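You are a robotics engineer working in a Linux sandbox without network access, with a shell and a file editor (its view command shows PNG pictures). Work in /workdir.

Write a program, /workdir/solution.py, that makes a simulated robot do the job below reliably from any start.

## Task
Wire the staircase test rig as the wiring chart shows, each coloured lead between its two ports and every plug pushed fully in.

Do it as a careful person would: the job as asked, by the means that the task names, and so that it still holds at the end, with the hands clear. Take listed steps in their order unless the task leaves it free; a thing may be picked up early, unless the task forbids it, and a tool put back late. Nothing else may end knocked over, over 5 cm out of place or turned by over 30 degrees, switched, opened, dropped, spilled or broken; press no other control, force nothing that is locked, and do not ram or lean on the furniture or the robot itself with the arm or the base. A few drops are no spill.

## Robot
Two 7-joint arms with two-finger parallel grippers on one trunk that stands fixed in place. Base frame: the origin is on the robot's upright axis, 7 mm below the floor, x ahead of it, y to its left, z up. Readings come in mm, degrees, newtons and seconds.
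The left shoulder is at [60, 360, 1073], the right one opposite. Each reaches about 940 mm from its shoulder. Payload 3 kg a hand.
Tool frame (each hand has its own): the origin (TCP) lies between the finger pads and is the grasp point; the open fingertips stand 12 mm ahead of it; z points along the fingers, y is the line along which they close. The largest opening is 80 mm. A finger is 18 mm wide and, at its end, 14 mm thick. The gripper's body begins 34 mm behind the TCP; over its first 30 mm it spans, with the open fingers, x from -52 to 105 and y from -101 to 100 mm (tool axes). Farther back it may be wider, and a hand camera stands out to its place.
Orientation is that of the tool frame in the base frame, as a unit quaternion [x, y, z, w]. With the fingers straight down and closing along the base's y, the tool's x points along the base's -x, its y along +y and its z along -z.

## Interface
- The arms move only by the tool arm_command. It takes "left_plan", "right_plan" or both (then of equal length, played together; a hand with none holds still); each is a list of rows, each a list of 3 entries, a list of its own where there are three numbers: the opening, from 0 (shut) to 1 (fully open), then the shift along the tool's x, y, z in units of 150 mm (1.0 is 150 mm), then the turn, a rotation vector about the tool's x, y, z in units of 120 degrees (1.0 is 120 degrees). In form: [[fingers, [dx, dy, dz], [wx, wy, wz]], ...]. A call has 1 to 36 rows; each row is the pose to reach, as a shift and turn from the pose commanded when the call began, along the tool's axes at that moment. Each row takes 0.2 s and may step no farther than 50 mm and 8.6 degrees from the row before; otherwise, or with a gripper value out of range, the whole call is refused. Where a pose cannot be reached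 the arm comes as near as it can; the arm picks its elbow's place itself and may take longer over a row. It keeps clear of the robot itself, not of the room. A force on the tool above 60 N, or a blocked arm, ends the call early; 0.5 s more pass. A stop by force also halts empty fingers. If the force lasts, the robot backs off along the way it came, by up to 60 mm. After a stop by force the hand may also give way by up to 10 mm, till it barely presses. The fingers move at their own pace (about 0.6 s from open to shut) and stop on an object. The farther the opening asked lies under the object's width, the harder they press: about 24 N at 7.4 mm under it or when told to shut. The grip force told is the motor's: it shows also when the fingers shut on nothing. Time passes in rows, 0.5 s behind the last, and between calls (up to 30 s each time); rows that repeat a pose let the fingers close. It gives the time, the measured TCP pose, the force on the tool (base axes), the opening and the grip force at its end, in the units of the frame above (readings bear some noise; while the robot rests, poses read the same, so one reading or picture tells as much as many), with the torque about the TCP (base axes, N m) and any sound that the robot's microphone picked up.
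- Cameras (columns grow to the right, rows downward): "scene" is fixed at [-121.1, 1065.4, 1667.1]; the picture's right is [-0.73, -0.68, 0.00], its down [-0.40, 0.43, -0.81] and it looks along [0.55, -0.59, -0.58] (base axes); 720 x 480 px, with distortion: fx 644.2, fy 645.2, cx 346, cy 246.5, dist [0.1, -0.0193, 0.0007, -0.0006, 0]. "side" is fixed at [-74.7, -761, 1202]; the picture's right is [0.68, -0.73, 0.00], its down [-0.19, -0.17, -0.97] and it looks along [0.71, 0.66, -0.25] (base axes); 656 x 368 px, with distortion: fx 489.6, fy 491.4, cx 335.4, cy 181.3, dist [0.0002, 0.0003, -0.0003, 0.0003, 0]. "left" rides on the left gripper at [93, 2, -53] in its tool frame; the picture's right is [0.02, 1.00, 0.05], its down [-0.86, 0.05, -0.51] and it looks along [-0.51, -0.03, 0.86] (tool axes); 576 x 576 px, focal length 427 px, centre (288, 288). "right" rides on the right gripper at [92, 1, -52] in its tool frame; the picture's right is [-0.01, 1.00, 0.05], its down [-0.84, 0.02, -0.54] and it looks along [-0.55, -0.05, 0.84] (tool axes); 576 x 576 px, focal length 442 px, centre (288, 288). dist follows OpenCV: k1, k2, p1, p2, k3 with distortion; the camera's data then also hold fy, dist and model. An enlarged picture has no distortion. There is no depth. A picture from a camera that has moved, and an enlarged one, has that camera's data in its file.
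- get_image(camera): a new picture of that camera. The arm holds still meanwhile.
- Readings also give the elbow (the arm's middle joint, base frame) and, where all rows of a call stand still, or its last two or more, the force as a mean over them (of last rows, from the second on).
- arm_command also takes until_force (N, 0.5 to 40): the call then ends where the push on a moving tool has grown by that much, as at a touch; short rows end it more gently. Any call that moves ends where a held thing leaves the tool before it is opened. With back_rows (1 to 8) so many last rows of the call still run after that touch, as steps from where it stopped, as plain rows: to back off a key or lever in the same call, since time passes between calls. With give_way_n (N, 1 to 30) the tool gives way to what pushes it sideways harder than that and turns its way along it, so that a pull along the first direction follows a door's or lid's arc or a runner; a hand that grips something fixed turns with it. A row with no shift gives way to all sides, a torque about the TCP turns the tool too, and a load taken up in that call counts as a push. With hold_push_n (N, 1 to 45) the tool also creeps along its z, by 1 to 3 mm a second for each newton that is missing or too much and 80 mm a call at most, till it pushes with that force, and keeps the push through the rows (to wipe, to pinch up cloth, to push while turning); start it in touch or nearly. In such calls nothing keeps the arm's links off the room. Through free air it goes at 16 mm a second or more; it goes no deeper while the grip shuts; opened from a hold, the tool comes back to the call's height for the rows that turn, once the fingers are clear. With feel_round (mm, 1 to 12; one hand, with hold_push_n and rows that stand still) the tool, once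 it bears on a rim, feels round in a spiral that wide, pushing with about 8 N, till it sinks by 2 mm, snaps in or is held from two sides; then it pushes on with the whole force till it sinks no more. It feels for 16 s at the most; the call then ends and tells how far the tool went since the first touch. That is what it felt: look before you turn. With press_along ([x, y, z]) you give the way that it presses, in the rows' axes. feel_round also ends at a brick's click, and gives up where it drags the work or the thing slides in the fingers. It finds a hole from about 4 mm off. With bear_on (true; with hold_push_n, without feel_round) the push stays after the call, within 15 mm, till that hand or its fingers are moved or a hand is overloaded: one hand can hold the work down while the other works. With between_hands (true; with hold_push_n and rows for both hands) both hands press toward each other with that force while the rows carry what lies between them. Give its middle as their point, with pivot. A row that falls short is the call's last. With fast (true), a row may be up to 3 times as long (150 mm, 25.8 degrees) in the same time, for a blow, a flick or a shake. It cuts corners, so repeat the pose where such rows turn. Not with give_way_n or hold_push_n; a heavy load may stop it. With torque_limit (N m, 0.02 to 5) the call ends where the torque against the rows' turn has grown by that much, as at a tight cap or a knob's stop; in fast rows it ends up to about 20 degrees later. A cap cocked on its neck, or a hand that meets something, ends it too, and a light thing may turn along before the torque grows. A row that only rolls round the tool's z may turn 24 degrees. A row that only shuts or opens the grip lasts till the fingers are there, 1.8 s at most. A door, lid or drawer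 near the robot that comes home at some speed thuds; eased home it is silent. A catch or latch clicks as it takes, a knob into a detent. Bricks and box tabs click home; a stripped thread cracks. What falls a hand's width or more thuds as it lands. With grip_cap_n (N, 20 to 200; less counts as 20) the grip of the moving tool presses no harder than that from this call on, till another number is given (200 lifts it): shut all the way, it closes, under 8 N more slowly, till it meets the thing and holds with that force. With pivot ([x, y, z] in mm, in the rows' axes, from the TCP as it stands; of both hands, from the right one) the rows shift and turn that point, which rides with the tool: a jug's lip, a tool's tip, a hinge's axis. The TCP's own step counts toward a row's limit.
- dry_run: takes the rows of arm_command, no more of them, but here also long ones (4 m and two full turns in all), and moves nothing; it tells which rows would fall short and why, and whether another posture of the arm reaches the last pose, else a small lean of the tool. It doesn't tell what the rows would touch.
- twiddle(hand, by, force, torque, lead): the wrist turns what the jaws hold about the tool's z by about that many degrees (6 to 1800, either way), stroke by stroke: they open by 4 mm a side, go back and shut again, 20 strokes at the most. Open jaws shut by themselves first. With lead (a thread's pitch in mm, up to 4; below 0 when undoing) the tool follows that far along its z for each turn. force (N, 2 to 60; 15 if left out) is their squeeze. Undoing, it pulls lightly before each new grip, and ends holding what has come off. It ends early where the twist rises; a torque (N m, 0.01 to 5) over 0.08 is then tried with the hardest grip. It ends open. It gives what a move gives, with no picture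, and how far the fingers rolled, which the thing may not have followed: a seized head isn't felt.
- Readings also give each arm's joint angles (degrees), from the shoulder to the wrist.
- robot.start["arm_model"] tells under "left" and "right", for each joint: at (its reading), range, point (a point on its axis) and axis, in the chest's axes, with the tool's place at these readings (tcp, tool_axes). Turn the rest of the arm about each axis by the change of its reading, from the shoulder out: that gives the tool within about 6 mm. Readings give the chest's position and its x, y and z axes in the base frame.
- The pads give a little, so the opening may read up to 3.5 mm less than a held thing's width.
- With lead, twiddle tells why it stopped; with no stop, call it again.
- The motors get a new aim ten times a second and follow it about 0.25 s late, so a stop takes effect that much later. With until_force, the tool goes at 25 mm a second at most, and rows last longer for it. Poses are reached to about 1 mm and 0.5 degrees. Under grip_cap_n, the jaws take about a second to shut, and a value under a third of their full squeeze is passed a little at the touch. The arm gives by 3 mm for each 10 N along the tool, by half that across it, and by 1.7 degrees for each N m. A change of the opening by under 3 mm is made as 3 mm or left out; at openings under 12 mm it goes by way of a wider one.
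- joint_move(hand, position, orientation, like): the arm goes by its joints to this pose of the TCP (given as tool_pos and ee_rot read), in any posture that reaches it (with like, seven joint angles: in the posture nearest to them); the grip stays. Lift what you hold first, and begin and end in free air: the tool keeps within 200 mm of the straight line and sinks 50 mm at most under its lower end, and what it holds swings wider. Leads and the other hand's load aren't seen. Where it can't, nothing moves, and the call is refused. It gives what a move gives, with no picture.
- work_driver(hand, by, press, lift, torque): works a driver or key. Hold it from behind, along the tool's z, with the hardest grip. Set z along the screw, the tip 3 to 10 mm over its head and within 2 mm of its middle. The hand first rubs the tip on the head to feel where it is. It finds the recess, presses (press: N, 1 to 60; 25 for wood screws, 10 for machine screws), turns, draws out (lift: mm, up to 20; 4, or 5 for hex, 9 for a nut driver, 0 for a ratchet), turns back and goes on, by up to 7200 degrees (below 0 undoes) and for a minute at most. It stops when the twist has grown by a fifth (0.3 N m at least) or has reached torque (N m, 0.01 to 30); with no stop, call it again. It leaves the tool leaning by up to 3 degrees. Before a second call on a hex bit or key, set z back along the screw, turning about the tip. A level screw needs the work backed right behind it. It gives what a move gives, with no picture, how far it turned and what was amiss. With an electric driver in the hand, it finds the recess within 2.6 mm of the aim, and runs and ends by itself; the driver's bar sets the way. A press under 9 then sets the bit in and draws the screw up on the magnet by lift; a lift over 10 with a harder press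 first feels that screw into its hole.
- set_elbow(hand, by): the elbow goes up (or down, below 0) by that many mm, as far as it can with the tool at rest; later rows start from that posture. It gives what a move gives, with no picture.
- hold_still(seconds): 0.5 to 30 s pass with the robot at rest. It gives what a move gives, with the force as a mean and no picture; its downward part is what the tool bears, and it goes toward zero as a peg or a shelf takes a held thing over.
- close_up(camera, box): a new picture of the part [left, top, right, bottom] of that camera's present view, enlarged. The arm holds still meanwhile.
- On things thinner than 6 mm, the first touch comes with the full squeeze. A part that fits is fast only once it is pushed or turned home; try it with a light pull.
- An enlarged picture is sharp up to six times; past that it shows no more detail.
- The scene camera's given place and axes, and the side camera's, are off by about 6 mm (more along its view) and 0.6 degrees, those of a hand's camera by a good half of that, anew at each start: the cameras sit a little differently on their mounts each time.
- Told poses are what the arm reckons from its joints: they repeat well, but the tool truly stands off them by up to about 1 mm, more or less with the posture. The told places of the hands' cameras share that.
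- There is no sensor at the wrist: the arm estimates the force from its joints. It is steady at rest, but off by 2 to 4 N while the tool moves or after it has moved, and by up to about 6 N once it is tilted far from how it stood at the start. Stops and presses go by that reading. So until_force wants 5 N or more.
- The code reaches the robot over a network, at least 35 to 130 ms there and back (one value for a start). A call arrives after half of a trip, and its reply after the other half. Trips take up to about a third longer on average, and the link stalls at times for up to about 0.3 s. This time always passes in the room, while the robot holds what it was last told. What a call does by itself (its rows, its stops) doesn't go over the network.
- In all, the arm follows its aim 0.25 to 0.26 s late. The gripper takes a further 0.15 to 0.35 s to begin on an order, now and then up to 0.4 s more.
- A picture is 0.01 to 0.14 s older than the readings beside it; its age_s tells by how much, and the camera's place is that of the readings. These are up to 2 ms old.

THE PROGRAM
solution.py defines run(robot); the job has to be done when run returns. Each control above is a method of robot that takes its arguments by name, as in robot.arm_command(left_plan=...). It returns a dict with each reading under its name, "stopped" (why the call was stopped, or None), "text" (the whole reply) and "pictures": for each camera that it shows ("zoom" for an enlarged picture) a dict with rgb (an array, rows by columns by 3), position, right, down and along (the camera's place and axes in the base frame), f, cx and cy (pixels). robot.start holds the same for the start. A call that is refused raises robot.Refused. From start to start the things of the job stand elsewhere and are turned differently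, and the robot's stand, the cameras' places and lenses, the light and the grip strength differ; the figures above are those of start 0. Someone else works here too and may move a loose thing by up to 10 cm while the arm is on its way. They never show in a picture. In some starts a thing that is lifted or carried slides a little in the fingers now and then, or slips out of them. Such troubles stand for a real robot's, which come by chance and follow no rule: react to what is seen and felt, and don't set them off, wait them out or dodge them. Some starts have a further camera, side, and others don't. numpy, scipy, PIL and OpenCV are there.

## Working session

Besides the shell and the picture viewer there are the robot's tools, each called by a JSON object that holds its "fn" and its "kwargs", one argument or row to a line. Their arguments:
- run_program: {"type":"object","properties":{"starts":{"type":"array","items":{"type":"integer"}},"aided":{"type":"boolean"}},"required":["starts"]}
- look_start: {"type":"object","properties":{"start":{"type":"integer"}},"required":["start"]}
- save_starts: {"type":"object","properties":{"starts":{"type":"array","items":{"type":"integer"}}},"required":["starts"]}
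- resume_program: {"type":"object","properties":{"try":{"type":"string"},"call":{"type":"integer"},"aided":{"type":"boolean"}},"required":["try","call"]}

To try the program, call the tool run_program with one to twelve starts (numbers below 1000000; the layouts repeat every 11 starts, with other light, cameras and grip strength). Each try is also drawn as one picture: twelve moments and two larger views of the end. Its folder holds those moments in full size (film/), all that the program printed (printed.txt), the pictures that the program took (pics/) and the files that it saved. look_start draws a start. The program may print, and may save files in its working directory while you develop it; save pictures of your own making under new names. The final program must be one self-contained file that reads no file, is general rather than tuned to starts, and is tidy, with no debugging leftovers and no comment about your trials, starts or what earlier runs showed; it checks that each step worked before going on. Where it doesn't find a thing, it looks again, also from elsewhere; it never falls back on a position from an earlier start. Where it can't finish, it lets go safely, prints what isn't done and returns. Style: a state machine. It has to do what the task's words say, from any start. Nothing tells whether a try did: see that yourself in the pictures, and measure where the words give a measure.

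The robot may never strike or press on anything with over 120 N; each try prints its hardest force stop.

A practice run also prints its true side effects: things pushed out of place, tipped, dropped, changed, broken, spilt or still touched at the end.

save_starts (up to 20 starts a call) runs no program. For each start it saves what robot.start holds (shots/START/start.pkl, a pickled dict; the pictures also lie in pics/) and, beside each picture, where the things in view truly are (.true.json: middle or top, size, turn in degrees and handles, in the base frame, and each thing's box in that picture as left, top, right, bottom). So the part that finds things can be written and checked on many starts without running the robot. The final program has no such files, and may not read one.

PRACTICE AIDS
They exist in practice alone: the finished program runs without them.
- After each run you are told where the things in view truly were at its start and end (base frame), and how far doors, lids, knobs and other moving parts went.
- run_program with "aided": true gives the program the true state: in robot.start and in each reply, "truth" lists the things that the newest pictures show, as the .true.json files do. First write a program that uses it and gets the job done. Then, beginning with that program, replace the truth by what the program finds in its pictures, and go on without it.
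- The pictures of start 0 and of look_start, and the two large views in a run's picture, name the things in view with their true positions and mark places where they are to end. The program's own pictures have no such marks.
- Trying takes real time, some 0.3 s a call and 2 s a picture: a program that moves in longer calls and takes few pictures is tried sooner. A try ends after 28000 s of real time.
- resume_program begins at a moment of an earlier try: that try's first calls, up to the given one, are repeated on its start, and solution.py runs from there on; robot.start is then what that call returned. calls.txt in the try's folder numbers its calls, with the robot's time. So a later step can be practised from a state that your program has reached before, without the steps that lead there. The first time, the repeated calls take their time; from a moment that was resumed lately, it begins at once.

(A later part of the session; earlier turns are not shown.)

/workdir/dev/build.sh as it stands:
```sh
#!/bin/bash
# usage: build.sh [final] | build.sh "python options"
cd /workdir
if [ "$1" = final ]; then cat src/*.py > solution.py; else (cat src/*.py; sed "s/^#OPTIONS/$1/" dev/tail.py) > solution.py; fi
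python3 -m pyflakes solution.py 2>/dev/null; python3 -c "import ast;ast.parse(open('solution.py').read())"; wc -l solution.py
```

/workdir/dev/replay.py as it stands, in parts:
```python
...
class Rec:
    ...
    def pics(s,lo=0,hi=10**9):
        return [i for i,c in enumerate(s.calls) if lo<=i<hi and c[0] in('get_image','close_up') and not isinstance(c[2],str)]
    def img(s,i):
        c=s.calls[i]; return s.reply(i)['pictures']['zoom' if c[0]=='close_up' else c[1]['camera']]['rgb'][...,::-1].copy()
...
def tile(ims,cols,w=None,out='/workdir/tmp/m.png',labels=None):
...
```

```bash
cd /workdir && python3 - <<'E'
exec(open('/workdir/dev/replay.py').read())
R=Rec('049_start14302'); print(R.pics()); 
for i,(n,kw,r) in enumerate(R.calls[:84]):
    if n=='arm_command':
        h='left' if 'left_plan' in kw else 'right'
        print(i+524,h[0],r[h+'_tool_pos'],r[h+'_opening'],np.round(r[h+'_wrist_force']),(r['stopped'] or '')[:40])
    else: print(i+524,n)
E
```

```text
[9, 11, 13, 30, 32, 34, 50, 52, 54, 70, 72, 74, 85, 87, 102, 104, 106, 117, 119, 134, 137]
524 r [518.1, -629.1, 753.7] 15.1 [ 1. -0.  0.] 
525 r [518.1, -629.2, 754.1] 24.1 [ 0. -1. -0.] 
526 r [517.9, -628.9, 797.4] 24.1 [ 1.  1. -1.] 
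527 r [517.9, -628.9, 797.5] 0.0 [ 1.  1. -1.] 
528 r [517.9, -628.9, 797.5] 80.1 [ 1.  1. -1.] 
529 r [517.3, -628.7, 869.1] 80.1 [ 1.  1. -0.] 
530 r [517.6, -628.1, 979.7] 80.1 [ 0. -0.  1.] 
531 r [449.9, -469.3, 1048.8] 80.1 [-0.  1. -0.] 
532 r [547.4, -231.5, 1030.1] 80.1 [-0. -0. -1.] 
533 get_image
534 r [563.7, -547.6, 1094.3] 80.1 [-0.  0. -0.] 
535 get_image
536 r [521.7, -627.0, 869.3] 80.1 [ 0.  1. -1.] 
537 get_image
538 r [519.8, -627.9, 869.2] 26.0 [1. 1. 1.] 
539 dry_run
540 r [520.1, -628.6, 760.3] 26.0 [-0.  0. -0.] 
541 r [519.5, -628.7, 754.2] 26.0 [ 0.  0. -0.] stopped in row 7 (right hand): the force
542 r [520.5, -628.0, 754.2] 26.0 [ 1.  0. -0.] 
543 r [520.5, -628.1, 754.3] 16.0 [1. 0. 1.] 
544 r [520.5, -628.1, 754.3] 16.0 [1. 0. 1.] 
545 r [520.5, -628.1, 754.3] 24.9 [ 2. -0.  0.] 
546 r [520.0, -628.1, 797.0] 24.9 [ 1.  1. -1.] 
547 r [520.1, -628.1, 796.9] 0.0 [ 1.  1. -1.] 
548 r [520.1, -628.1, 796.9] 80.1 [ 1.  1. -1.] 
549 r [519.5, -627.7, 869.2] 80.1 [-0.  0. -2.] 
550 r [519.6, -627.1, 978.9] 80.1 [ 1. -0.  0.] 
551 r [450.9, -469.8, 1049.1] 80.1 [ 1. -0. -1.] 
552 joint_move
553 r [548.3, -231.7, 1028.4] 80.1 [-0.  0. -1.] 
554 get_image
555 r [562.8, -547.7, 1094.8] 80.1 [ 2. -0. -0.] 
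556 get_image
557 r [522.2, -628.9, 868.8] 80.1 [ 0.  1. -1.] 
558 get_image
559 r [519.2, -629.5, 868.5] 25.5 [ 1.  1. -0.] 
560 dry_run
561 r [520.8, -628.3, 759.6] 25.5 [ 2.  2. -0.] 
562 r [520.1, -629.3, 753.4] 25.5 [ 0. -0. -1.] stopped in row 7 (right hand): the force
563 r [520.2, -629.3, 753.4] 25.5 [-0. -0. -0.] 
564 r [520.2, -629.3, 753.4] 16.0 [ 1.  0. -0.] 
565 r [520.2, -629.3, 753.4] 16.0 [ 1. -0. -0.] 
566 r [520.2, -629.4, 753.4] 24.9 [ 0. -0. -0.] 
567 r [519.9, -629.1, 797.2] 24.9 [ 0. -0. -1.] 
568 r [519.9, -629.0, 797.3] 0.0 [ 1. -0. -0.] 
569 r [519.9, -629.0, 797.2] 80.1 [ 1. -0. -1.] 
570 r [519.6, -628.7, 869.5] 80.1 [ 0.  0. -0.] 
571 r [519.4, -629.1, 979.1] 80.1 [ 0. -0. -1.] 
572 r [449.8, -469.8, 1048.8] 80.1 [ 0.  1. -0.] 
573 r [548.6, -233.4, 1032.4] 80.1 [ 2.  0. -0.] 
574 get_image
575 r [564.6, -544.6, 1093.9] 80.1 [1. 1. 0.] 
576 get_image
577 r [519.8, -627.1, 869.1] 80.1 [ 0.  0. -0.] 
578 get_image
579 r [521.4, -628.7, 868.7] 31.1 [ 1. -0. -1.] 
580 dry_run
581 r [520.0, -628.8, 760.1] 31.1 [1. 0. 0.] 
582 r [521.2, -628.0, 754.1] 31.1 [ 0. -0. -0.] stopped in row 7 (right hand): the force
583 r [520.4, -628.6, 754.0] 31.1 [ 0. -0. -1.] 
584 r [520.4, -628.7, 754.0] 15.4 [ 0. -0. -1.] 
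585 r [520.4, -628.7, 754.0] 15.4 [ 0. -0. -1.] 
586 r [520.5, -628.7, 754.1] 24.4 [ 0. -0. -1.] 
587 r [520.5, -628.4, 796.9] 24.4 [ 0.  0. -1.] 
588 r [520.6, -628.3, 796.9] 0.0 [ 0.  0. -1.] 
589 r [520.6, -628.3, 796.9] 79.8 [ 0.  0. -1.] 
590 r [520.3, -628.0, 869.5] 79.8 [ 1.  0. -1.] 
591 r [520.4, -628.3, 978.8] 79.8 [ 2. -1. -0.] 
592 r [449.4, -470.0, 1050.0] 79.8 [ 1. -0. -0.] 
593 r [548.9, -233.1, 1030.8] 79.8 [ 2. -1. -0.] 
594 get_image
595 r [564.0, -546.7, 1093.6] 79.8 [ 1.  2. -2.] 
596 get_image
597 r [534.2, -627.8, 869.6] 79.8 [ 1.  0. -0.] 
598 get_image
599 r [534.0, -625.9, 869.5] 25.8 [ 0. -0.  0.] 
600 dry_run
601 r [533.0, -626.3, 759.2] 25.8 [0. 1. 1.] 
602 r [532.9, -625.9, 753.8] 25.8 [1. 1. 1.] stopped in row 6 (right hand): the force
603 r [533.0, -626.0, 753.8] 25.8 [1. 0. 1.] 
604 r [532.9, -625.9, 753.8] 11.5 [1. 0. 1.] 
605 r [603.5, -361.4, 829.7] 11.5 [ 1. -1. -0.] 
606 r [632.9, -123.9, 828.9] 11.5 [-0. -0. -0.] 
607 r [633.0, -124.7, 802.4] 11.5 [ 0.  0. -1.] 
```

```bash
cd /workdir && python3 - <<'E'
exec(open('/workdir/dev/replay.py').read())
R=Rec('049_start14302')
tile([R.img(i) for i in (11,13,34,54,74)],3,520)
E
```

```text
(no output)
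```

View /workdir/tmp/m.png

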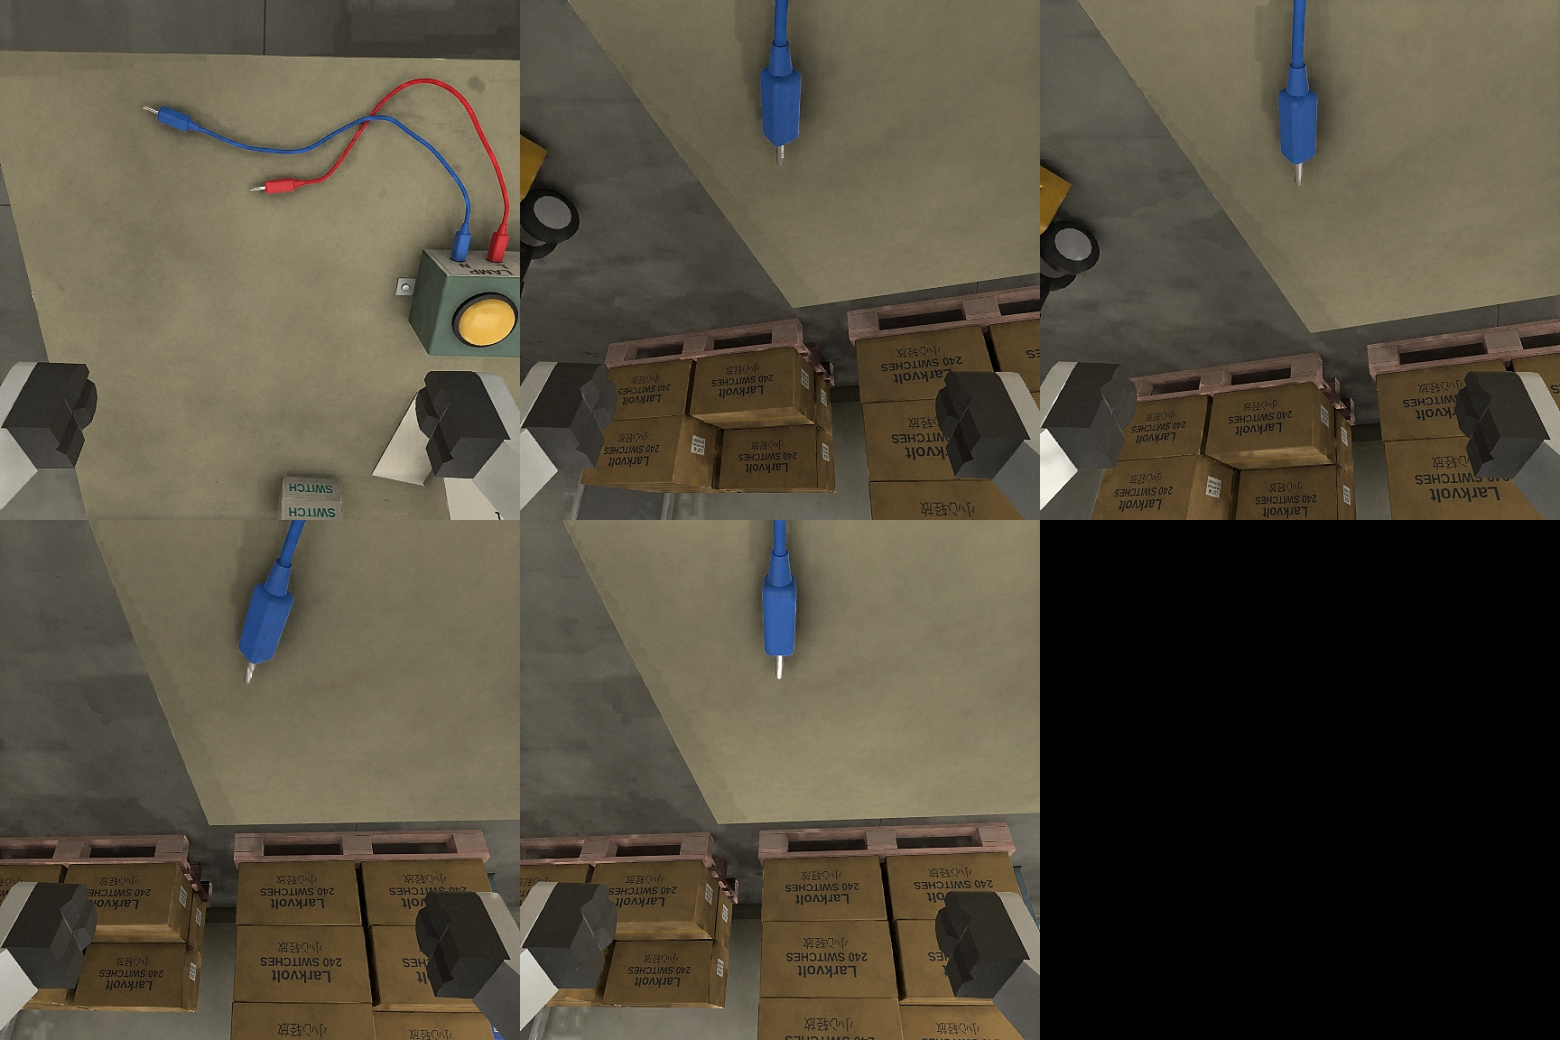

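```bash
cd /workdir && dev/build.sh final && python3 dev/lint.py; rm -rf tmp/src_050; cp -r src tmp/src_050; tail -5 solution.py; md5sum solution.py
```

```text
1670 solution.py
unused []
undefined ['trouble']
long []
        print(f"Not done. Leads not fully plugged in: {', '.join(undone)}." if undone else "All leads are in.")


def run(robot):
    WiringMachine(robot).run()
0ebdaec12a10f2ad668b97c8213f6a74  solution.py
```

{"fn": "run_program", "kwargs": {
  "starts": [20001,31002,42003,53004,64005,75006,86007,97008,108009,119010,130011,241117]
}}

```text
start 20001: the program ran to its end; ended at 942 s after 439 calls; force stops 0; side effects: none; picture: runs/050_start20001/film.png
truly, at the start (base frame, mm): brown test lead middle [706.0, 162.0, 742.0]; brown plug middle [791.0, 233.0, 746.0], turned -61.0 degrees; brown plug middle [812.0, 195.0, 746.0], turned -62.0 degrees; black test lead middle [627.0, 449.0, 742.0]; black plug middle [731.0, 408.0, 746.0], turned -123.0 degrees; black plug middle [707.0, 372.0, 746.0], turned -123.0 degrees; yellow test lead middle [793.0, 256.0, 742.0]; yellow plug middle [882.0, 292.0, 746.0], turned -57.0 degrees; yellow plug middle [906.0, 255.0, 746.0], turned -57.0 degrees; red test lead middle [660.0, -390.0, 742.0]; red plug middle [759.0, -340.0, 746.0], turned -75.0 degrees; red plug middle [770.0, -383.0, 746.0], turned -75.0 degrees; blue test lead middle [782.0, -401.0, 742.0]; blue plug middle [893.0, -391.0, 746.0], turned -124.0 degrees; blue plug middle [869.0, -428.0, 746.0], turned -124.0 degrees; right test rig rocker middle [763.0, -142.0, 817.0], turned to -6.0 degrees (shut -6.0, open 6.0)
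truly, at the end (base frame, mm): brown test lead middle [603.0, 24.0, 754.0]; brown plug middle [705.0, -15.0, 768.0], turned -90.0 degrees; brown plug middle [705.0, 36.0, 768.0], turned -90.0 degrees; black test lead middle [624.0, 6.0, 759.0]; black plug middle [705.0, -103.0, 768.0], turned -91.0 degrees; black plug middle [705.0, 111.0, 768.0], turned -90.0 degrees; yellow test lead middle [626.0, -32.0, 772.0]; yellow plug middle [705.0, -141.0, 768.0], turned -90.0 degrees; yellow plug middle [705.0, 74.0, 768.0], turned -90.0 degrees; red test lead middle [604.0, -220.0, 754.0]; red plug middle [704.0, -230.0, 768.0], turned -90.0 degrees; red plug middle [704.0, -179.0, 768.0], turned -90.0 degrees; blue test lead middle [628.0, -157.0, 766.0]; blue plug middle [704.0, -268.0, 768.0], turned -91.0 degrees; blue plug middle [705.0, -53.0, 768.0], turned -90.0 degrees
truly, parts that move: right test rig rocker turns from -6 (shut) to 6 (open) degrees: -6 at the start, -6 to -6 on the way, -6 at the end; left test rig rocker turns from -6 (shut) to 6 (open) degrees: -6 at the start, -6 to -6 on the way, -6 at the end
All leads are in.

start 31002: the program ran to its end; ended at 1035 s after 459 calls; force stops 0; side effects: none; picture: runs/050_start31002/film.png
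truly, at the start (base frame, mm): brown test lead middle [744.0, 121.0, 739.0]; brown plug middle [851.0, 153.0, 743.0], turned -85.0 degrees; brown plug middle [855.0, 109.0, 743.0], turned -85.0 degrees; black test lead middle [656.0, 345.0, 739.0]; black plug middle [766.0, 366.0, 743.0], turned -90.0 degrees; black plug middle [765.0, 322.0, 743.0], turned -90.0 degrees; yellow test lead middle [738.0, 241.0, 739.0]; yellow plug middle [849.0, 248.0, 743.0], turned -98.0 degrees; yellow plug middle [843.0, 204.0, 743.0], turned -98.0 degrees; red test lead middle [800.0, -494.0, 742.0]; red plug middle [902.0, -449.0, 743.0], turned -82.0 degrees; red plug middle [909.0, -493.0, 743.0], turned -82.0 degrees; blue test lead middle [652.0, -474.0, 739.0]; blue plug middle [762.0, -459.0, 743.0], turned -94.0 degrees; blue plug middle [759.0, -503.0, 743.0], turned -94.0 degrees; right test rig rocker middle [756.0, -218.0, 815.0], turned to -6.0 degrees (shut -6.0, open 6.0)
truly, at the end (base frame, mm): brown test lead middle [607.0, -47.0, 754.0]; brown plug middle [708.0, -85.0, 765.0], turned -95.0 degrees; brown plug middle [713.0, -34.0, 765.0], turned -95.0 degrees; black test lead middle [638.0, -59.0, 753.0]; black plug middle [700.0, -175.0, 765.0], turned -96.0 degrees; black plug middle [720.0, 42.0, 765.0], turned -95.0 degrees; yellow test lead middle [623.0, -93.0, 756.0]; yellow plug middle [697.0, -213.0, 765.0], turned -96.0 degrees; yellow plug middle [716.0, 4.0, 765.0], turned -95.0 degrees; red test lead middle [590.0, -276.0, 752.0]; red plug middle [689.0, -302.0, 765.0], turned -95.0 degrees; red plug middle [694.0, -251.0, 765.0], turned -95.0 degrees; blue test lead middle [612.0, -226.0, 759.0]; blue plug middle [685.0, -341.0, 765.0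], turned -95.0 degrees; blue plug middle [705.0, -123.0, 765.0], turned -95.0 degrees
truly, parts that move: right test rig rocker turns from -6 (shut) to 6 (open) degrees: -6 at the start, -6 to -6 on the way, -6 at the end; left test rig rocker turns from -6 (shut) to 6 (open) degrees: -6 at the start, -6 to -6 on the way, -6 at the end
All leads are in.

start 42003: the program ran to its end; ended at 1119 s after 508 calls; force stops 0; side effects: none; picture: runs/050_start42003/film.png
truly, at the start (base frame, mm): brown test lead middle [742.0, 97.0, 738.0]; brown plug middle [854.0, 102.0, 742.0], turned -99.0 degrees; brown plug middle [848.0, 59.0, 742.0], turned -99.0 degrees; black test lead middle [740.0, 213.0, 738.0]; black plug middle [849.0, 259.0, 742.0], turned -73.0 degrees; black plug middle [837.0, 239.0, 742.0], turned -60.0 degrees; yellow test lead middle [798.0, 156.0, 738.0]; yellow plug middle [908.0, 168.0, 742.0], turned -92.0 degrees; yellow plug middle [905.0, 124.0, 742.0], turned -100.0 degrees; red test lead middle [780.0, -454.0, 739.0]; red plug middle [890.0, -451.0, 742.0], turned -130.0 degrees; red plug middle [862.0, -485.0, 742.0], turned -130.0 degrees; blue test lead middle [548.0, -678.0, 738.0]; blue plug middle [644.0, -621.0, 742.0], turned -71.0 degrees; blue plug middle [658.0, -662.0, 742.0], turned -71.0 degrees; right test rig rocker middle [728.0, -283.0, 815.0], turned to -6.0 degrees (shut -6.0, open 6.0)
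truly, at the end (base frame, mm): brown test lead middle [587.0, -110.0, 750.0]; brown plug middle [687.0, -145.0, 764.0], turned -98.0 degrees; brown plug middle [694.0, -94.0, 764.0], turned -98.0 degrees; black test lead middle [616.0, -124.0, 749.0]; black plug middle [706.0, -17.0, 764.0], turned -98.0 degrees; black plug middle [674.0, -236.0, 764.0], turned -97.0 degrees; yellow test lead middle [601.0, -150.0, 762.0]; yellow plug middle [668.0, -274.0, 764.0], turned -99.0 degrees; yellow plug middle [700.0, -55.0, 764.0], turned -98.0 degrees; red test lead middle [560.0, -319.0, 751.0]; red plug middle [655.0, -364.0, 764.0], turned -99.0 degrees; red plug middle [663.0, -312.0, 765.0], turned -98.0 degrees; blue test lead middle [586.0, -282.0, 758.0]; blue plug middle [649.0, -402.0, 764.0], turned -99.0 degrees; blue plug middle [681.0, -184.0, 764.0], turned -98.0 degrees; right test rig rocker middle [728.0, -283.0, 815.0], turned to -6.0 degrees (shut -6.0, open 6.0)
truly, parts that move: right test rig rocker turns from -6 (shut) to 6 (open) degrees: -6 at the start, -6 to -6 on the way, -6 at the end; left test rig rocker turns from -6 (shut) to 6 (open) degrees: -6 at the start, -6 to -6 on the way, -6 at the end
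All leads are in.

start 53004: the program ran to its end; ended at 952 s after 439 calls; force stops 0; side effects: none; picture: runs/050_start53004/film.png
truly, at the start (base frame, mm): brown test lead middle [647.0, 180.0, 734.0]; brown plug middle [729.0, 255.0, 737.0], turned -59.0 degrees; brown plug middle [752.0, 217.0, 737.0], turned -59.0 degrees; black test lead middle [624.0, 446.0, 734.0]; black plug middle [734.0, 456.0, 737.0], turned -96.0 degrees; black plug middle [729.0, 412.0, 737.0], turned -96.0 degrees; yellow test lead middle [762.0, 284.0, 734.0]; yellow plug middle [856.0, 320.0, 737.0], turned -64.0 degrees; yellow plug middle [875.0, 280.0, 737.0], turned -64.0 degrees; red test lead middle [663.0, -282.0, 734.0]; red plug middle [762.0, -331.0, 737.0], turned -128.0 degrees; red plug middle [735.0, -365.0, 737.0], turned -128.0 degrees; blue test lead middle [779.0, -437.0, 734.0]; blue plug middle [888.0, -460.0, 737.0], turned -113.0 degrees; blue plug middle [870.0, -500.0, 737.0], turned -113.0 degrees; right test rig rocker middle [774.0, -132.0, 807.0], turned to -6.0 degrees (shut -6.0, open 6.0)
truly, at the end (base frame, mm): brown test lead middle [616.0, 32.0, 743.0]; brown plug middle [716.0, -8.0, 759.0], turned -90.0 degrees; brown plug middle [716.0, 42.0, 759.0], turned -90.0 degrees; black test lead middle [641.0, 10.0, 750.0]; black plug middle [716.0, -95.0, 759.0], turned -90.0 degrees; black plug middle [716.0, 116.0, 759.0], turned -89.0 degrees; yellow test lead middle [629.0, -23.0, 753.0]; yellow plug middle [716.0, -132.0, 759.0], turned -90.0 degrees; yellow plug middle [716.0, 79.0, 759.0], turned -90.0 degrees; red test lead middle [622.0, -183.0, 751.0]; red plug middle [716.0, -220.0, 759.0],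 turned -90.0 degrees; red plug middle [716.0, -170.0, 759.0], turned -90.0 degrees; blue test lead middle [626.0, -155.0, 767.0]; blue plug middle [716.0, -257.0, 759.0], turned -91.0 degrees; blue plug middle [716.0, -45.0, 759.0], turned -90.0 degrees
truly, parts that move: right test rig rocker turns from -6 (shut) to 6 (open) degrees: -6 at the start, -6 to -6 on the way, -6 at the end; left test rig rocker turns from -6 (shut) to 6 (open) degrees: -6 at the start, -6 to -6 on the way, -6 at the end
All leads are in.

start 64005: the program ran to its end; ended at 1657 s after 653 calls; force stops 0; side effects: none; picture: runs/050_start64005/film.png
truly, at the start (base frame, mm): brown test lead middle [642.0, 171.0, 737.0]; brown plug middle [750.0, 200.0, 741.0], turned -86.0 degrees; brown plug middle [753.0, 157.0, 741.0], turned -86.0 degrees; black test lead middle [625.0, 399.0, 737.0]; black plug middle [737.0, 407.0, 741.0], turned -97.0 degrees; black plug middle [732.0, 363.0, 741.0], turned -97.0 degrees; yellow test lead middle [626.0, 248.0, 737.0]; yellow plug middle [733.0, 280.0, 741.0], turned -85.0 degrees; yellow plug middle [737.0, 236.0, 741.0], turned -85.0 degrees; red test lead middle [786.0, -370.0, 737.0]; red plug middle [880.0, -304.0, 741.0], turned -81.0 degrees; red plug middle [887.0, -348.0, 741.0], turned -81.0 degrees; blue test lead middle [682.0, -523.0, 737.0]; blue plug middle [794.0, -531.0, 741.0], turned -105.0 degrees; blue plug middle [782.0, -573.0, 741.0], turned -105.0 degrees; left test rig rocker middle [764.0, 43.0, 815.0], turned to -6.0 degrees (shut -6.0, open 6.0)
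truly, at the end (base frame, mm): brown test lead middle [642.0, 171.0, 737.0]; brown plug middle [750.0, 200.0, 741.0], turned -86.0 degrees; brown plug middle [753.0, 157.0, 741.0], turned -86.0 degrees; black test lead middle [625.0, 399.0, 737.0]; black plug middle [737.0, 407.0, 741.0], turned -97.0 degrees; black plug middle [732.0, 363.0, 741.0], turned -97.0 degrees; yellow test lead middle [594.0, 290.0, 737.0]; yellow plug middle [679.0, 305.0, 741.0], turned -110.0 degrees; yellow plug middle [718.0, 245.0, 741.0], turned -105.0 degrees; red test lead middle [786.0, -370.0, 737.0]; red plug middle [887.0, -348.0, 741.0], turned -81.0 degrees; blue test lead middle [682.0, -523.0, 737.0]; blue plug middle [794.0, -531.0, 741.0], turned -105.0 degrees; blue plug middle [782.0, -573.0, 741.0], turned -105.0 degrees
truly, parts that move: left test rig rocker turns from -6 (shut) to 6 (open) degrees: -6 at the start, -6 to -6 on the way, -6 at the end; right test rig rocker turns from -6 (shut) to 6 (open) degrees: -6 at the start, -6 to -6 on the way, -6 at the end
touch_down: a finger came down on something
grip: the fingers closed to 0.0 mm
grip: the fingers closed to 0.0 mm
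grip: the fingers closed to 0.0 mm
grip: the fingers closed to 0.0 mm
grip: the fingers closed to 0.0 mm
grip: the fingers closed to 0.0 mm
grip: the fingers closed to 0.0 mm
grip: the fingers closed to 0.0 mm
grip: the fingers closed to 0.0 mm
grip: the fingers closed to 0.0 mm
grip: the fingers closed to 0.0 mm
grip: the fingers closed to 0.0 mm
grip: the fingers closed to 0.0 mm
grip: the fingers closed to 0.0 mm
grip: the fingers closed to 0.0 mm
grip: the fingers closed to 0.0 mm
grip: the fingers closed to 0.0 mm
grip: the fingers closed to 0.0 mm
touch_down: the grip is out of reach
grip: the fingers closed to 0.0 mm
grip: the fingers closed to 0.0 mm
grip: the fingers closed to 0.0 mm
grip: the fingers closed to 0.0 mm
grip: the fingers closed to 0.0 mm
grip: the fingers closed to 0.0 mm
Not done. Leads not fully plugged in: brown, black, yellow, red, blue.

start 75006: the program ran to its end; ended at 945 s after 437 calls; force stops 0; side effects: none; picture: runs/050_start75006/film.png
truly, at the start (base frame, mm): brown test lead middle [797.0, 155.0, 736.0]; brown plug middle [904.0, 176.0, 739.0], turned -85.0 degrees; brown plug middle [908.0, 132.0, 739.0], turned -85.0 degrees; black test lead middle [817.0, 218.0, 736.0]; black plug middle [919.0, 262.0, 739.0], turned -78.0 degrees; black plug middle [928.0, 219.0, 739.0], turned -78.0 degrees; yellow test lead middle [703.0, 284.0, 736.0]; yellow plug middle [808.0, 319.0, 739.0], turned -83.0 degrees; yellow plug middle [813.0, 275.0, 739.0], turned -83.0 degrees; red test lead middle [778.0, -448.0, 736.0]; red plug middle [855.0, -370.0, 739.0], turned -57.0 degrees; red plug middle [881.0, -406.0, 739.0], turned -55.0 degrees; blue test lead middle [706.0, -494.0, 747.0]; blue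 plug middle [807.0, -531.0, 739.0], turned 142.0 degrees; blue plug middle [780.0, -575.0, 739.0], turned -61.0 degrees; left test rig rocker middle [767.0, 43.0, 809.0], turned to -6.0 degrees (shut -6.0, open 6.0)
truly, at the end (base frame, mm): brown test lead middle [604.0, -8.0, 746.0]; brown plug middle [705.0, -41.0, 761.0], turned -93.0 degrees; brown plug middle [708.0, 8.0, 761.0], turned -92.0 degrees; black test lead middle [619.0, -18.0, 759.0]; black plug middle [701.0, -128.0, 760.0], turned -93.0 degrees; black plug middle [711.0, 82.0, 761.0], turned -92.0 degrees; yellow test lead middle [623.0, -55.0, 753.0]; yellow plug middle [700.0, -165.0, 761.0], turned -93.0 degrees; yellow plug middle [709.0, 45.0, 761.0], turned -92.0 degrees; red test lead middle [598.0, -241.0, 748.0]; red plug middle [696.0, -252.0, 761.0], turned -93.0 degrees; red plug middle [698.0, -202.0, 761.0], turned -93.0 degrees; blue test lead middle [626.0, -178.0, 753.0]; blue plug middle [695.0, -289.0, 761.0], turned -89.0 degrees; blue plug middle [704.0, -78.0, 761.0], turned -92.0 degrees
truly, parts that move: left test rig rocker turns from -6 (shut) to 6 (open) degrees: -6 at the start, -6 to -6 on the way, -6 at the end; right test rig rocker turns from -6 (shut) to 6 (open) degrees: -6 at the start, -6 to -6 on the way, -6 at the end
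All leads are in.

start 86007: the program ran to its end; ended at 1053 s after 494 calls; force stops 0; side effects: none; picture: runs/050_start86007/film.png
truly, at the start (base frame, mm): brown test lead middle [819.0, 203.0, 738.0]; brown plug middle [927.0, 181.0, 741.0], turned -113.0 degrees; brown plug middle [913.0, 140.0, 741.0], turned -113.0 degrees; black test lead middle [810.0, 396.0, 738.0]; black plug middle [921.0, 393.0, 741.0], turned -103.0 degrees; black plug middle [912.0, 351.0, 741.0], turned -103.0 degrees; yellow test lead middle [788.0, 239.0, 739.0]; yellow plug middle [880.0, 295.0, 741.0], turned -75.0 degrees; yellow plug middle [901.0, 253.0, 741.0], turned -72.0 degrees; red test lead middle [687.0, -384.0, 738.0]; red plug middle [797.0, -371.0, 741.0], turned -95.0 degrees; red plug middle [793.0, -415.0, 741.0], turned -95.0 degrees; blue test lead middle [757.0, -567.0, 738.0]; blue plug middle [850.0, -506.0, 741.0], turned -68.0 degrees; blue plug middle [866.0, -546.0, 741.0], turned -68.0 degrees; right test rig rocker middle [807.0, -161.0, 813.0], turned to -6.0 degrees (shut -6.0, open 6.0)
truly, at the end (base frame, mm): brown test lead middle [642.0, -7.0, 749.0]; brown plug middle [746.0, -34.0, 763.0], turned -89.0 degrees; brown plug middle [745.0, 17.0, 763.0], turned -89.0 degrees; black test lead middle [662.0, -14.0, 763.0]; black plug middle [747.0, -123.0, 763.0], turned -89.0 degrees; black plug middle [744.0, 93.0, 764.0], turned -89.0 degrees; yellow test lead middle [663.0, -53.0, 756.0]; yellow plug middle [748.0, -161.0, 763.0], turned -89.0 degrees; yellow plug middle [745.0, 55.0, 763.0], turned -89.0 degrees; red test lead middle [655.0, -214.0, 755.0]; red plug middle [749.0, -251.0, 763.0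], turned -89.0 degrees; red plug middle [749.0, -199.0, 763.0], turned -89.0 degrees; blue test lead middle [658.0, -186.0, 770.0]; blue plug middle [750.0, -288.0, 764.0], turned -90.0 degrees; blue plug middle [747.0, -72.0, 764.0], turned -89.0 degrees
truly, parts that move: right test rig rocker turns from -6 (shut) to 6 (open) degrees: -6 at the start, -6 to -6 on the way, -6 at the end; left test rig rocker turns from -6 (shut) to 6 (open) degrees: -6 at the start, -6 to -6 on the way, -6 at the end
All leads are in.

start 97008: the program ran to its end; ended at 856 s after 398 calls; force stops 0; side effects: none; picture: runs/050_start97008/film.png
truly, at the start (base frame, mm): brown test lead middle [728.0, 293.0, 739.0]; brown plug middle [839.0, 289.0, 743.0], turned -103.0 degrees; brown plug middle [829.0, 246.0, 743.0], turned -103.0 degrees; black test lead middle [668.0, 507.0, 739.0]; black plug middle [777.0, 531.0, 743.0], turned -89.0 degrees; black plug middle [778.0, 487.0, 743.0], turned -89.0 degrees; yellow test lead middle [594.0, 364.0, 739.0]; yellow plug middle [698.0, 402.0, 743.0], turned -81.0 degrees; yellow plug middle [705.0, 358.0, 743.0], turned -81.0 degrees; red test lead middle [754.0, -283.0, 739.0]; red plug middle [865.0, -283.0, 743.0], turned -102.0 degrees; red plug middle [856.0, -326.0, 743.0], turned -102.0 degrees; blue test lead middle [647.0, -455.0, 739.0]; blue plug middle [746.0, -404.0, 743.0], turned -74.0 degrees; blue plug middle [758.0, -446.0, 743.0], turned -74.0 degrees; left test rig rocker middle [754.0, 146.0, 815.0], turned to -6.0 degrees (shut -6.0, open 6.0)
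truly, at the end (base frame, mm): brown test lead middle [599.0, 90.0, 752.0]; brown plug middle [703.0, 51.0, 765.0], turned -84.0 degrees; brown plug middle [698.0, 102.0, 765.0], turned -85.0 degrees; black test lead middle [616.0, 62.0, 758.0]; black plug middle [711.0, -39.0, 765.0], turned -85.0 degrees; black plug middle [691.0, 179.0, 765.0], turned -84.0 degrees; yellow test lead middle [625.0, 25.0, 757.0]; yellow plug middle [715.0, -77.0, 765.0], turned -85.0 degrees; yellow plug middle [694.0, 140.0, 765.0], turned -84.0 degrees; red test lead middle [619.0, -158.0, 753.0]; red plug middle [723.0, -167.0, 765.0], turned -85.0 degrees; red plug middle [719.0, -116.0, 765.0], turned -85.0 degrees; blue test lead middle [637.0, -105.0, 759.0]; blue plug middle [727.0, -205.0, 765.0], turned -85.0 degrees; blue plug middle [706.0, 12.0, 765.0], turned -84.0 degrees
truly, parts that move: left test rig rocker turns from -6 (shut) to 6 (open) degrees: -6 at the start, -6 to -6 on the way, -6 at the end; right test rig rocker turns from -6 (shut) to 6 (open) degrees: -6 at the start, -6 to -6 on the way, -6 at the end
All leads are in.

start 108009: the program ran to its end; ended at 890 s after 417 calls; force stops 0; side effects: none; picture: runs/050_start108009/film.png
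truly, at the start (base frame, mm): brown test lead middle [562.0, 393.0, 750.0]; brown plug middle [673.0, 399.0, 754.0], turned -98.0 degrees; brown plug middle [667.0, 356.0, 754.0], turned -98.0 degrees; black test lead middle [612.0, 614.0, 750.0]; black plug middle [721.0, 587.0, 754.0], turned -115.0 degrees; black plug middle [702.0, 547.0, 754.0], turned -115.0 degrees; yellow test lead middle [770.0, 366.0, 750.0]; yellow plug middle [866.0, 413.0, 754.0], turned -68.0 degrees; yellow plug middle [883.0, 372.0, 754.0], turned -68.0 degrees; red test lead middle [716.0, -240.0, 750.0]; red plug middle [816.0, -192.0, 754.0], turned -76.0 degrees; red plug middle [827.0, -234.0, 754.0], turned -76.0 degrees; blue test lead middle [745.0, -309.0, 750.0]; blue plug middle [856.0, -296.0, 754.0], turned -95.0 degrees; blue plug middle [853.0, -340.0, 754.0], turned -95.0 degrees; right test rig rocker middle [787.0, 34.0, 826.0], turned to -6.0 degrees (shut -6.0, open 6.0)
truly, at the end (base frame, mm): brown test lead middle [592.0, 163.0, 760.0]; brown plug middle [699.0, 146.0, 776.0], turned -77.0 degrees; brown plug middle [688.0, 197.0, 776.0], turned -77.0 degrees; black test lead middle [624.0, 147.0, 767.0]; black plug middle [720.0, 58.0, 776.0], turned -77.0 degrees; black plug middle [670.0, 272.0, 776.0], turned -77.0 degrees; yellow test lead middle [621.0, 112.0, 769.0]; yellow plug middle [728.0, 20.0, 776.0], turned -77.0 degrees; yellow plug middle [679.0, 234.0, 776.0], turned -77.0 degrees; red test lead middle [644.0, -73.0, 763.0]; red plug middle [749.0, -68.0, 776.0], turned -77.0 degrees; red plug middle [737.0, -17.0, 776.0], turned -77.0 degrees; blue test lead middle [652.0, -18.0, 770.0]; blue plug middle [757.0, -106.0, 776.0],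 turned -78.0 degrees; blue plug middle [708.0, 108.0, 776.0], turned -77.0 degrees; left test rig rocker middle [738.0, 248.0, 826.0], turned to -6.0 degrees (shut -6.0, open 6.0)
truly, parts that move: right test rig rocker turns from -6 (shut) to 6 (open) degrees: -6 at the start, -6 to -6 on the way, -6 at the end; left test rig rocker turns from -6 (shut) to 6 (open) degrees: -6 at the start, -6 to -6 on the way, -6 at the end
All leads are in.

start 119010: the program ran to its end; ended at 1093 s after 499 calls; force stops 0; side effects: none; picture: runs/050_start119010/film.png
truly, at the start (base frame, mm): brown test lead middle [769.0, 257.0, 749.0]; brown plug middle [863.0, 198.0, 751.0], turned -132.0 degrees; brown plug middle [847.0, 179.0, 751.0], turned -127.0 degrees; black test lead middle [665.0, 402.0, 747.0]; black plug middle [777.0, 409.0, 751.0], turned -98.0 degrees; black plug middle [771.0, 365.0, 751.0], turned -98.0 degrees; yellow test lead middle [775.0, 277.0, 749.0]; yellow plug middle [883.0, 302.0, 751.0], turned -87.0 degrees; yellow plug middle [882.0, 282.0, 751.0], turned -75.0 degrees; red test lead middle [822.0, -350.0, 747.0]; red plug middle [933.0, -334.0, 751.0], turned -117.0 degrees; red plug middle [913.0, -374.0, 751.0], turned -117.0 degrees; blue test lead middle [819.0, -434.0, 747.0]; blue plug middle [930.0, -433.0, 751.0], turned -101.0 degrees; blue plug middle [922.0, -476.0, 751.0], turned -101.0 degrees; left test rig rocker middle [798.0, 56.0, 823.0], turned to -6.0 degrees (shut -6.0, open 6.0)
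truly, at the end (base frame, mm): brown test lead middle [638.0, 19.0, 759.0]; brown plug middle [735.0, -32.0, 773.0], turned -91.0 degrees; brown plug middle [737.0, 20.0, 773.0], turned -92.0 degrees; black test lead middle [664.0, -12.0, 763.0]; black plug middle [732.0, -122.0, 773.0], turned -92.0 degrees; black plug middle [739.0, 96.0, 773.0], turned -91.0 degrees; yellow test lead middle [662.0, -58.0, 757.0]; yellow plug middle [738.0, 58.0, 773.0], turned -91.0 degrees; yellow plug middle [731.0, -160.0, 773.0], turned -92.0 degrees; red test lead middle [628.0, -211.0, 757.0]; red plug middle [728.0, -250.0, 773.0], turned -92.0 degrees; red plug middle [730.0, -199.0, 773.0], turned -92.0 degrees; blue test lead middle [642.0, -178.0, 771.0]; blue plug middle [727.0, -289.0, 773.0], turned -92.0 degrees; blue plug middle [734.0, -70.0, 773.0], turned -92.0 degrees
truly, parts that move: left test rig rocker turns from -6 (shut) to 6 (open) degrees: -6 at the start, -6 to -6 on the way, -6 at the end; right test rig rocker turns from -6 (shut) to 6 (open) degrees: -6 at the start, -6 to -6 on the way, -6 at the end
All leads are in.

start 130011: the program ran to its end; ended at 1073 s after 509 calls; force stops 0; side effects: none; picture: runs/050_start130011/film.png
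truly, at the start (base frame, mm): brown test lead middle [666.0, 187.0, 742.0]; brown plug middle [764.0, 132.0, 746.0], turned -130.0 degrees; brown plug middle [735.0, 99.0, 746.0], turned -130.0 degrees; black test lead middle [707.0, 366.0, 742.0]; black plug middle [815.0, 337.0, 746.0], turned -116.0 degrees; black plug middle [795.0, 298.0, 746.0], turned -116.0 degrees; yellow test lead middle [803.0, 214.0, 742.0]; yellow plug middle [911.0, 185.0, 746.0], turned -117.0 degrees; yellow plug middle [891.0, 145.0, 746.0], turned -117.0 degrees; red test lead middle [777.0, -513.0, 748.0]; red plug middle [875.0, -464.0, 746.0], turned -75.0 degrees; red plug middle [887.0, -507.0, 746.0], turned -75.0 degrees; blue test lead middle [701.0, -462.0, 742.0]; blue plug middle [797.0, -519.0, 746.0], turned -132.0 degrees; blue plug middle [768.0, -552.0, 746.0], turned -132.0 degrees; right test rig rocker middle [751.0, -230.0, 819.0], turned to -6.0 degrees (shut -6.0, open 6.0)
truly, at the end (base frame, mm): brown test lead middle [617.0, -63.0, 759.0]; brown plug middle [707.0, -94.0, 768.0], turned -97.0 degrees; brown plug middle [713.0, -43.0, 768.0], turned -97.0 degrees; black test lead middle [632.0, -66.0, 760.0]; black plug middle [696.0, -184.0, 768.0], turned -97.0 degrees; black plug middle [723.0, 34.0, 768.0], turned -96.0 degrees; yellow test lead middle [618.0, -98.0, 773.0]; yellow plug middle [692.0, -222.0, 768.0], turned -97.0 degrees; yellow plug middle [718.0, -5.0, 768.0], turned -96.0 degrees; red test lead middle [586.0, -299.0, 758.0]; red plug middle [681.0, -313.0, 768.0], turned -97.0 degrees; red plug middle [687.0, -261.0, 768.0], turned -97.0 degrees; blue test lead middle [612.0, -232.0, 762.0]; blue plug middle [676.0, -351.0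, 768.0], turned -98.0 degrees; blue plug middle [702.0, -133.0, 768.0], turned -97.0 degrees; right test rig rocker middle [751.0, -230.0, 819.0], turned to -6.0 degrees (shut -6.0, open 6.0)
truly, parts that move: right test rig rocker turns from -6 (shut) to 6 (open) degrees: -6 at the start, -6 to -6 on the way, -6 at the end; left test rig rocker turns from -6 (shut) to 6 (open) degrees: -6 at the start, -6 to -6 on the way, -6 at the end
All leads are in.

start 241117: the program ran to its end; ended at 2601 s after 1208 calls; force stops 0; side effects: none; picture: runs/050_start241117/film.png
truly, at the start (base frame, mm): brown test lead middle [797.0, 155.0, 736.0]; brown plug middle [904.0, 176.0, 739.0], turned -85.0 degrees; brown plug middle [908.0, 132.0, 739.0], turned -85.0 degrees; black test lead middle [817.0, 218.0, 736.0]; black plug middle [919.0, 262.0, 739.0], turned -78.0 degrees; black plug middle [928.0, 219.0, 739.0], turned -78.0 degrees; yellow test lead middle [703.0, 284.0, 736.0]; yellow plug middle [808.0, 319.0, 739.0], turned -83.0 degrees; yellow plug middle [813.0, 275.0, 739.0], turned -83.0 degrees; red test lead middle [778.0, -448.0, 736.0]; red plug middle [855.0, -370.0, 739.0], turned -57.0 degrees; red plug middle [881.0, -406.0, 739.0], turned -55.0 degrees; blue test lead middle [706.0, -493.0, 747.0]; blue plug middle [807.0, -531.0, 739.0], turned 154.0 degrees; blue plug middle [780.0, -574.0, 739.0], turned -58.0 degrees; left test rig rocker middle [767.0, 43.0, 809.0], turned to -6.0 degrees (shut -6.0, open 6.0)
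truly, at the end (base frame, mm): brown test lead middle [604.0, -8.0, 747.0]; brown plug middle [705.0, -41.0, 761.0], turned -93.0 degrees; brown plug middle [708.0, 8.0, 761.0], turned -92.0 degrees; black test lead middle [619.0, -18.0, 759.0]; black plug middle [702.0, -128.0, 761.0], turned -93.0 degrees; black plug middle [711.0, 82.0, 761.0], turned -92.0 degrees; yellow test lead middle [623.0, -55.0, 753.0]; yellow plug middle [700.0, -165.0, 761.0], turned -93.0 degrees; yellow plug middle [709.0, 45.0, 761.0], turned -92.0 degrees; red test lead middle [598.0, -241.0, 747.0]; red plug middle [696.0, -252.0, 761.0], turned -93.0 degrees; red plug middle [698.0, -202.0, 761.0], turned -92.0 degrees; blue test lead middle [553.0, -332.0, 750.0]; blue plug middle [694.0, -289.0, 761.0], turned 81.0 degrees; blue plug middle [528.0, -399.0, 740.0], turned -112.0 degrees
truly, parts that move: left test rig rocker turns from -6 (shut) to 6 (open) degrees: -6 at the start, -6 to -6 on the way, -6 at the end; right test rig rocker turns from -6 (shut) to 6 (open) degrees: -6 at the start, -6 to -6 on the way, -6 at the end
grip: the fingers closed to 16.9 mm
grip: the fingers closed to 16.6 mm
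grip: the fingers closed to 16.6 mm
grip: the fingers closed to 16.9 mm
choose: no loose plug is in view and within reach
choose: no loose plug is in view and within reach
choose: no loose plug is in view and within reach
choose: no loose plug is in view and within reach
choose: no loose plug is in view and within reach
choose: no loose plug is in view and within reach
choose: no loose plug is in view and within reach
choose: no loose plug is in view and within reach
choose: no loose plug is in view and within reach
choose: no loose plug is in view and within reach
choose: no loose plug is in view and within reach
choose: no loose plug is in view and within reach
choose: no loose plug is in view and within reach
choose: no loose plug is in view and within reach
choose: no loose plug is in view and within reach
choose: no loose plug is in view and within reach
choose: no loose plug is in view and within reach
choose: no loose plug is in view and within reach
choose: no loose plug is in view and within reach
choose: no loose plug is in view and within reach
choose: no loose plug is in view and within reach
choose: no loose plug is in view and within reach
Not done. Leads not fully plugged in: blue.
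```

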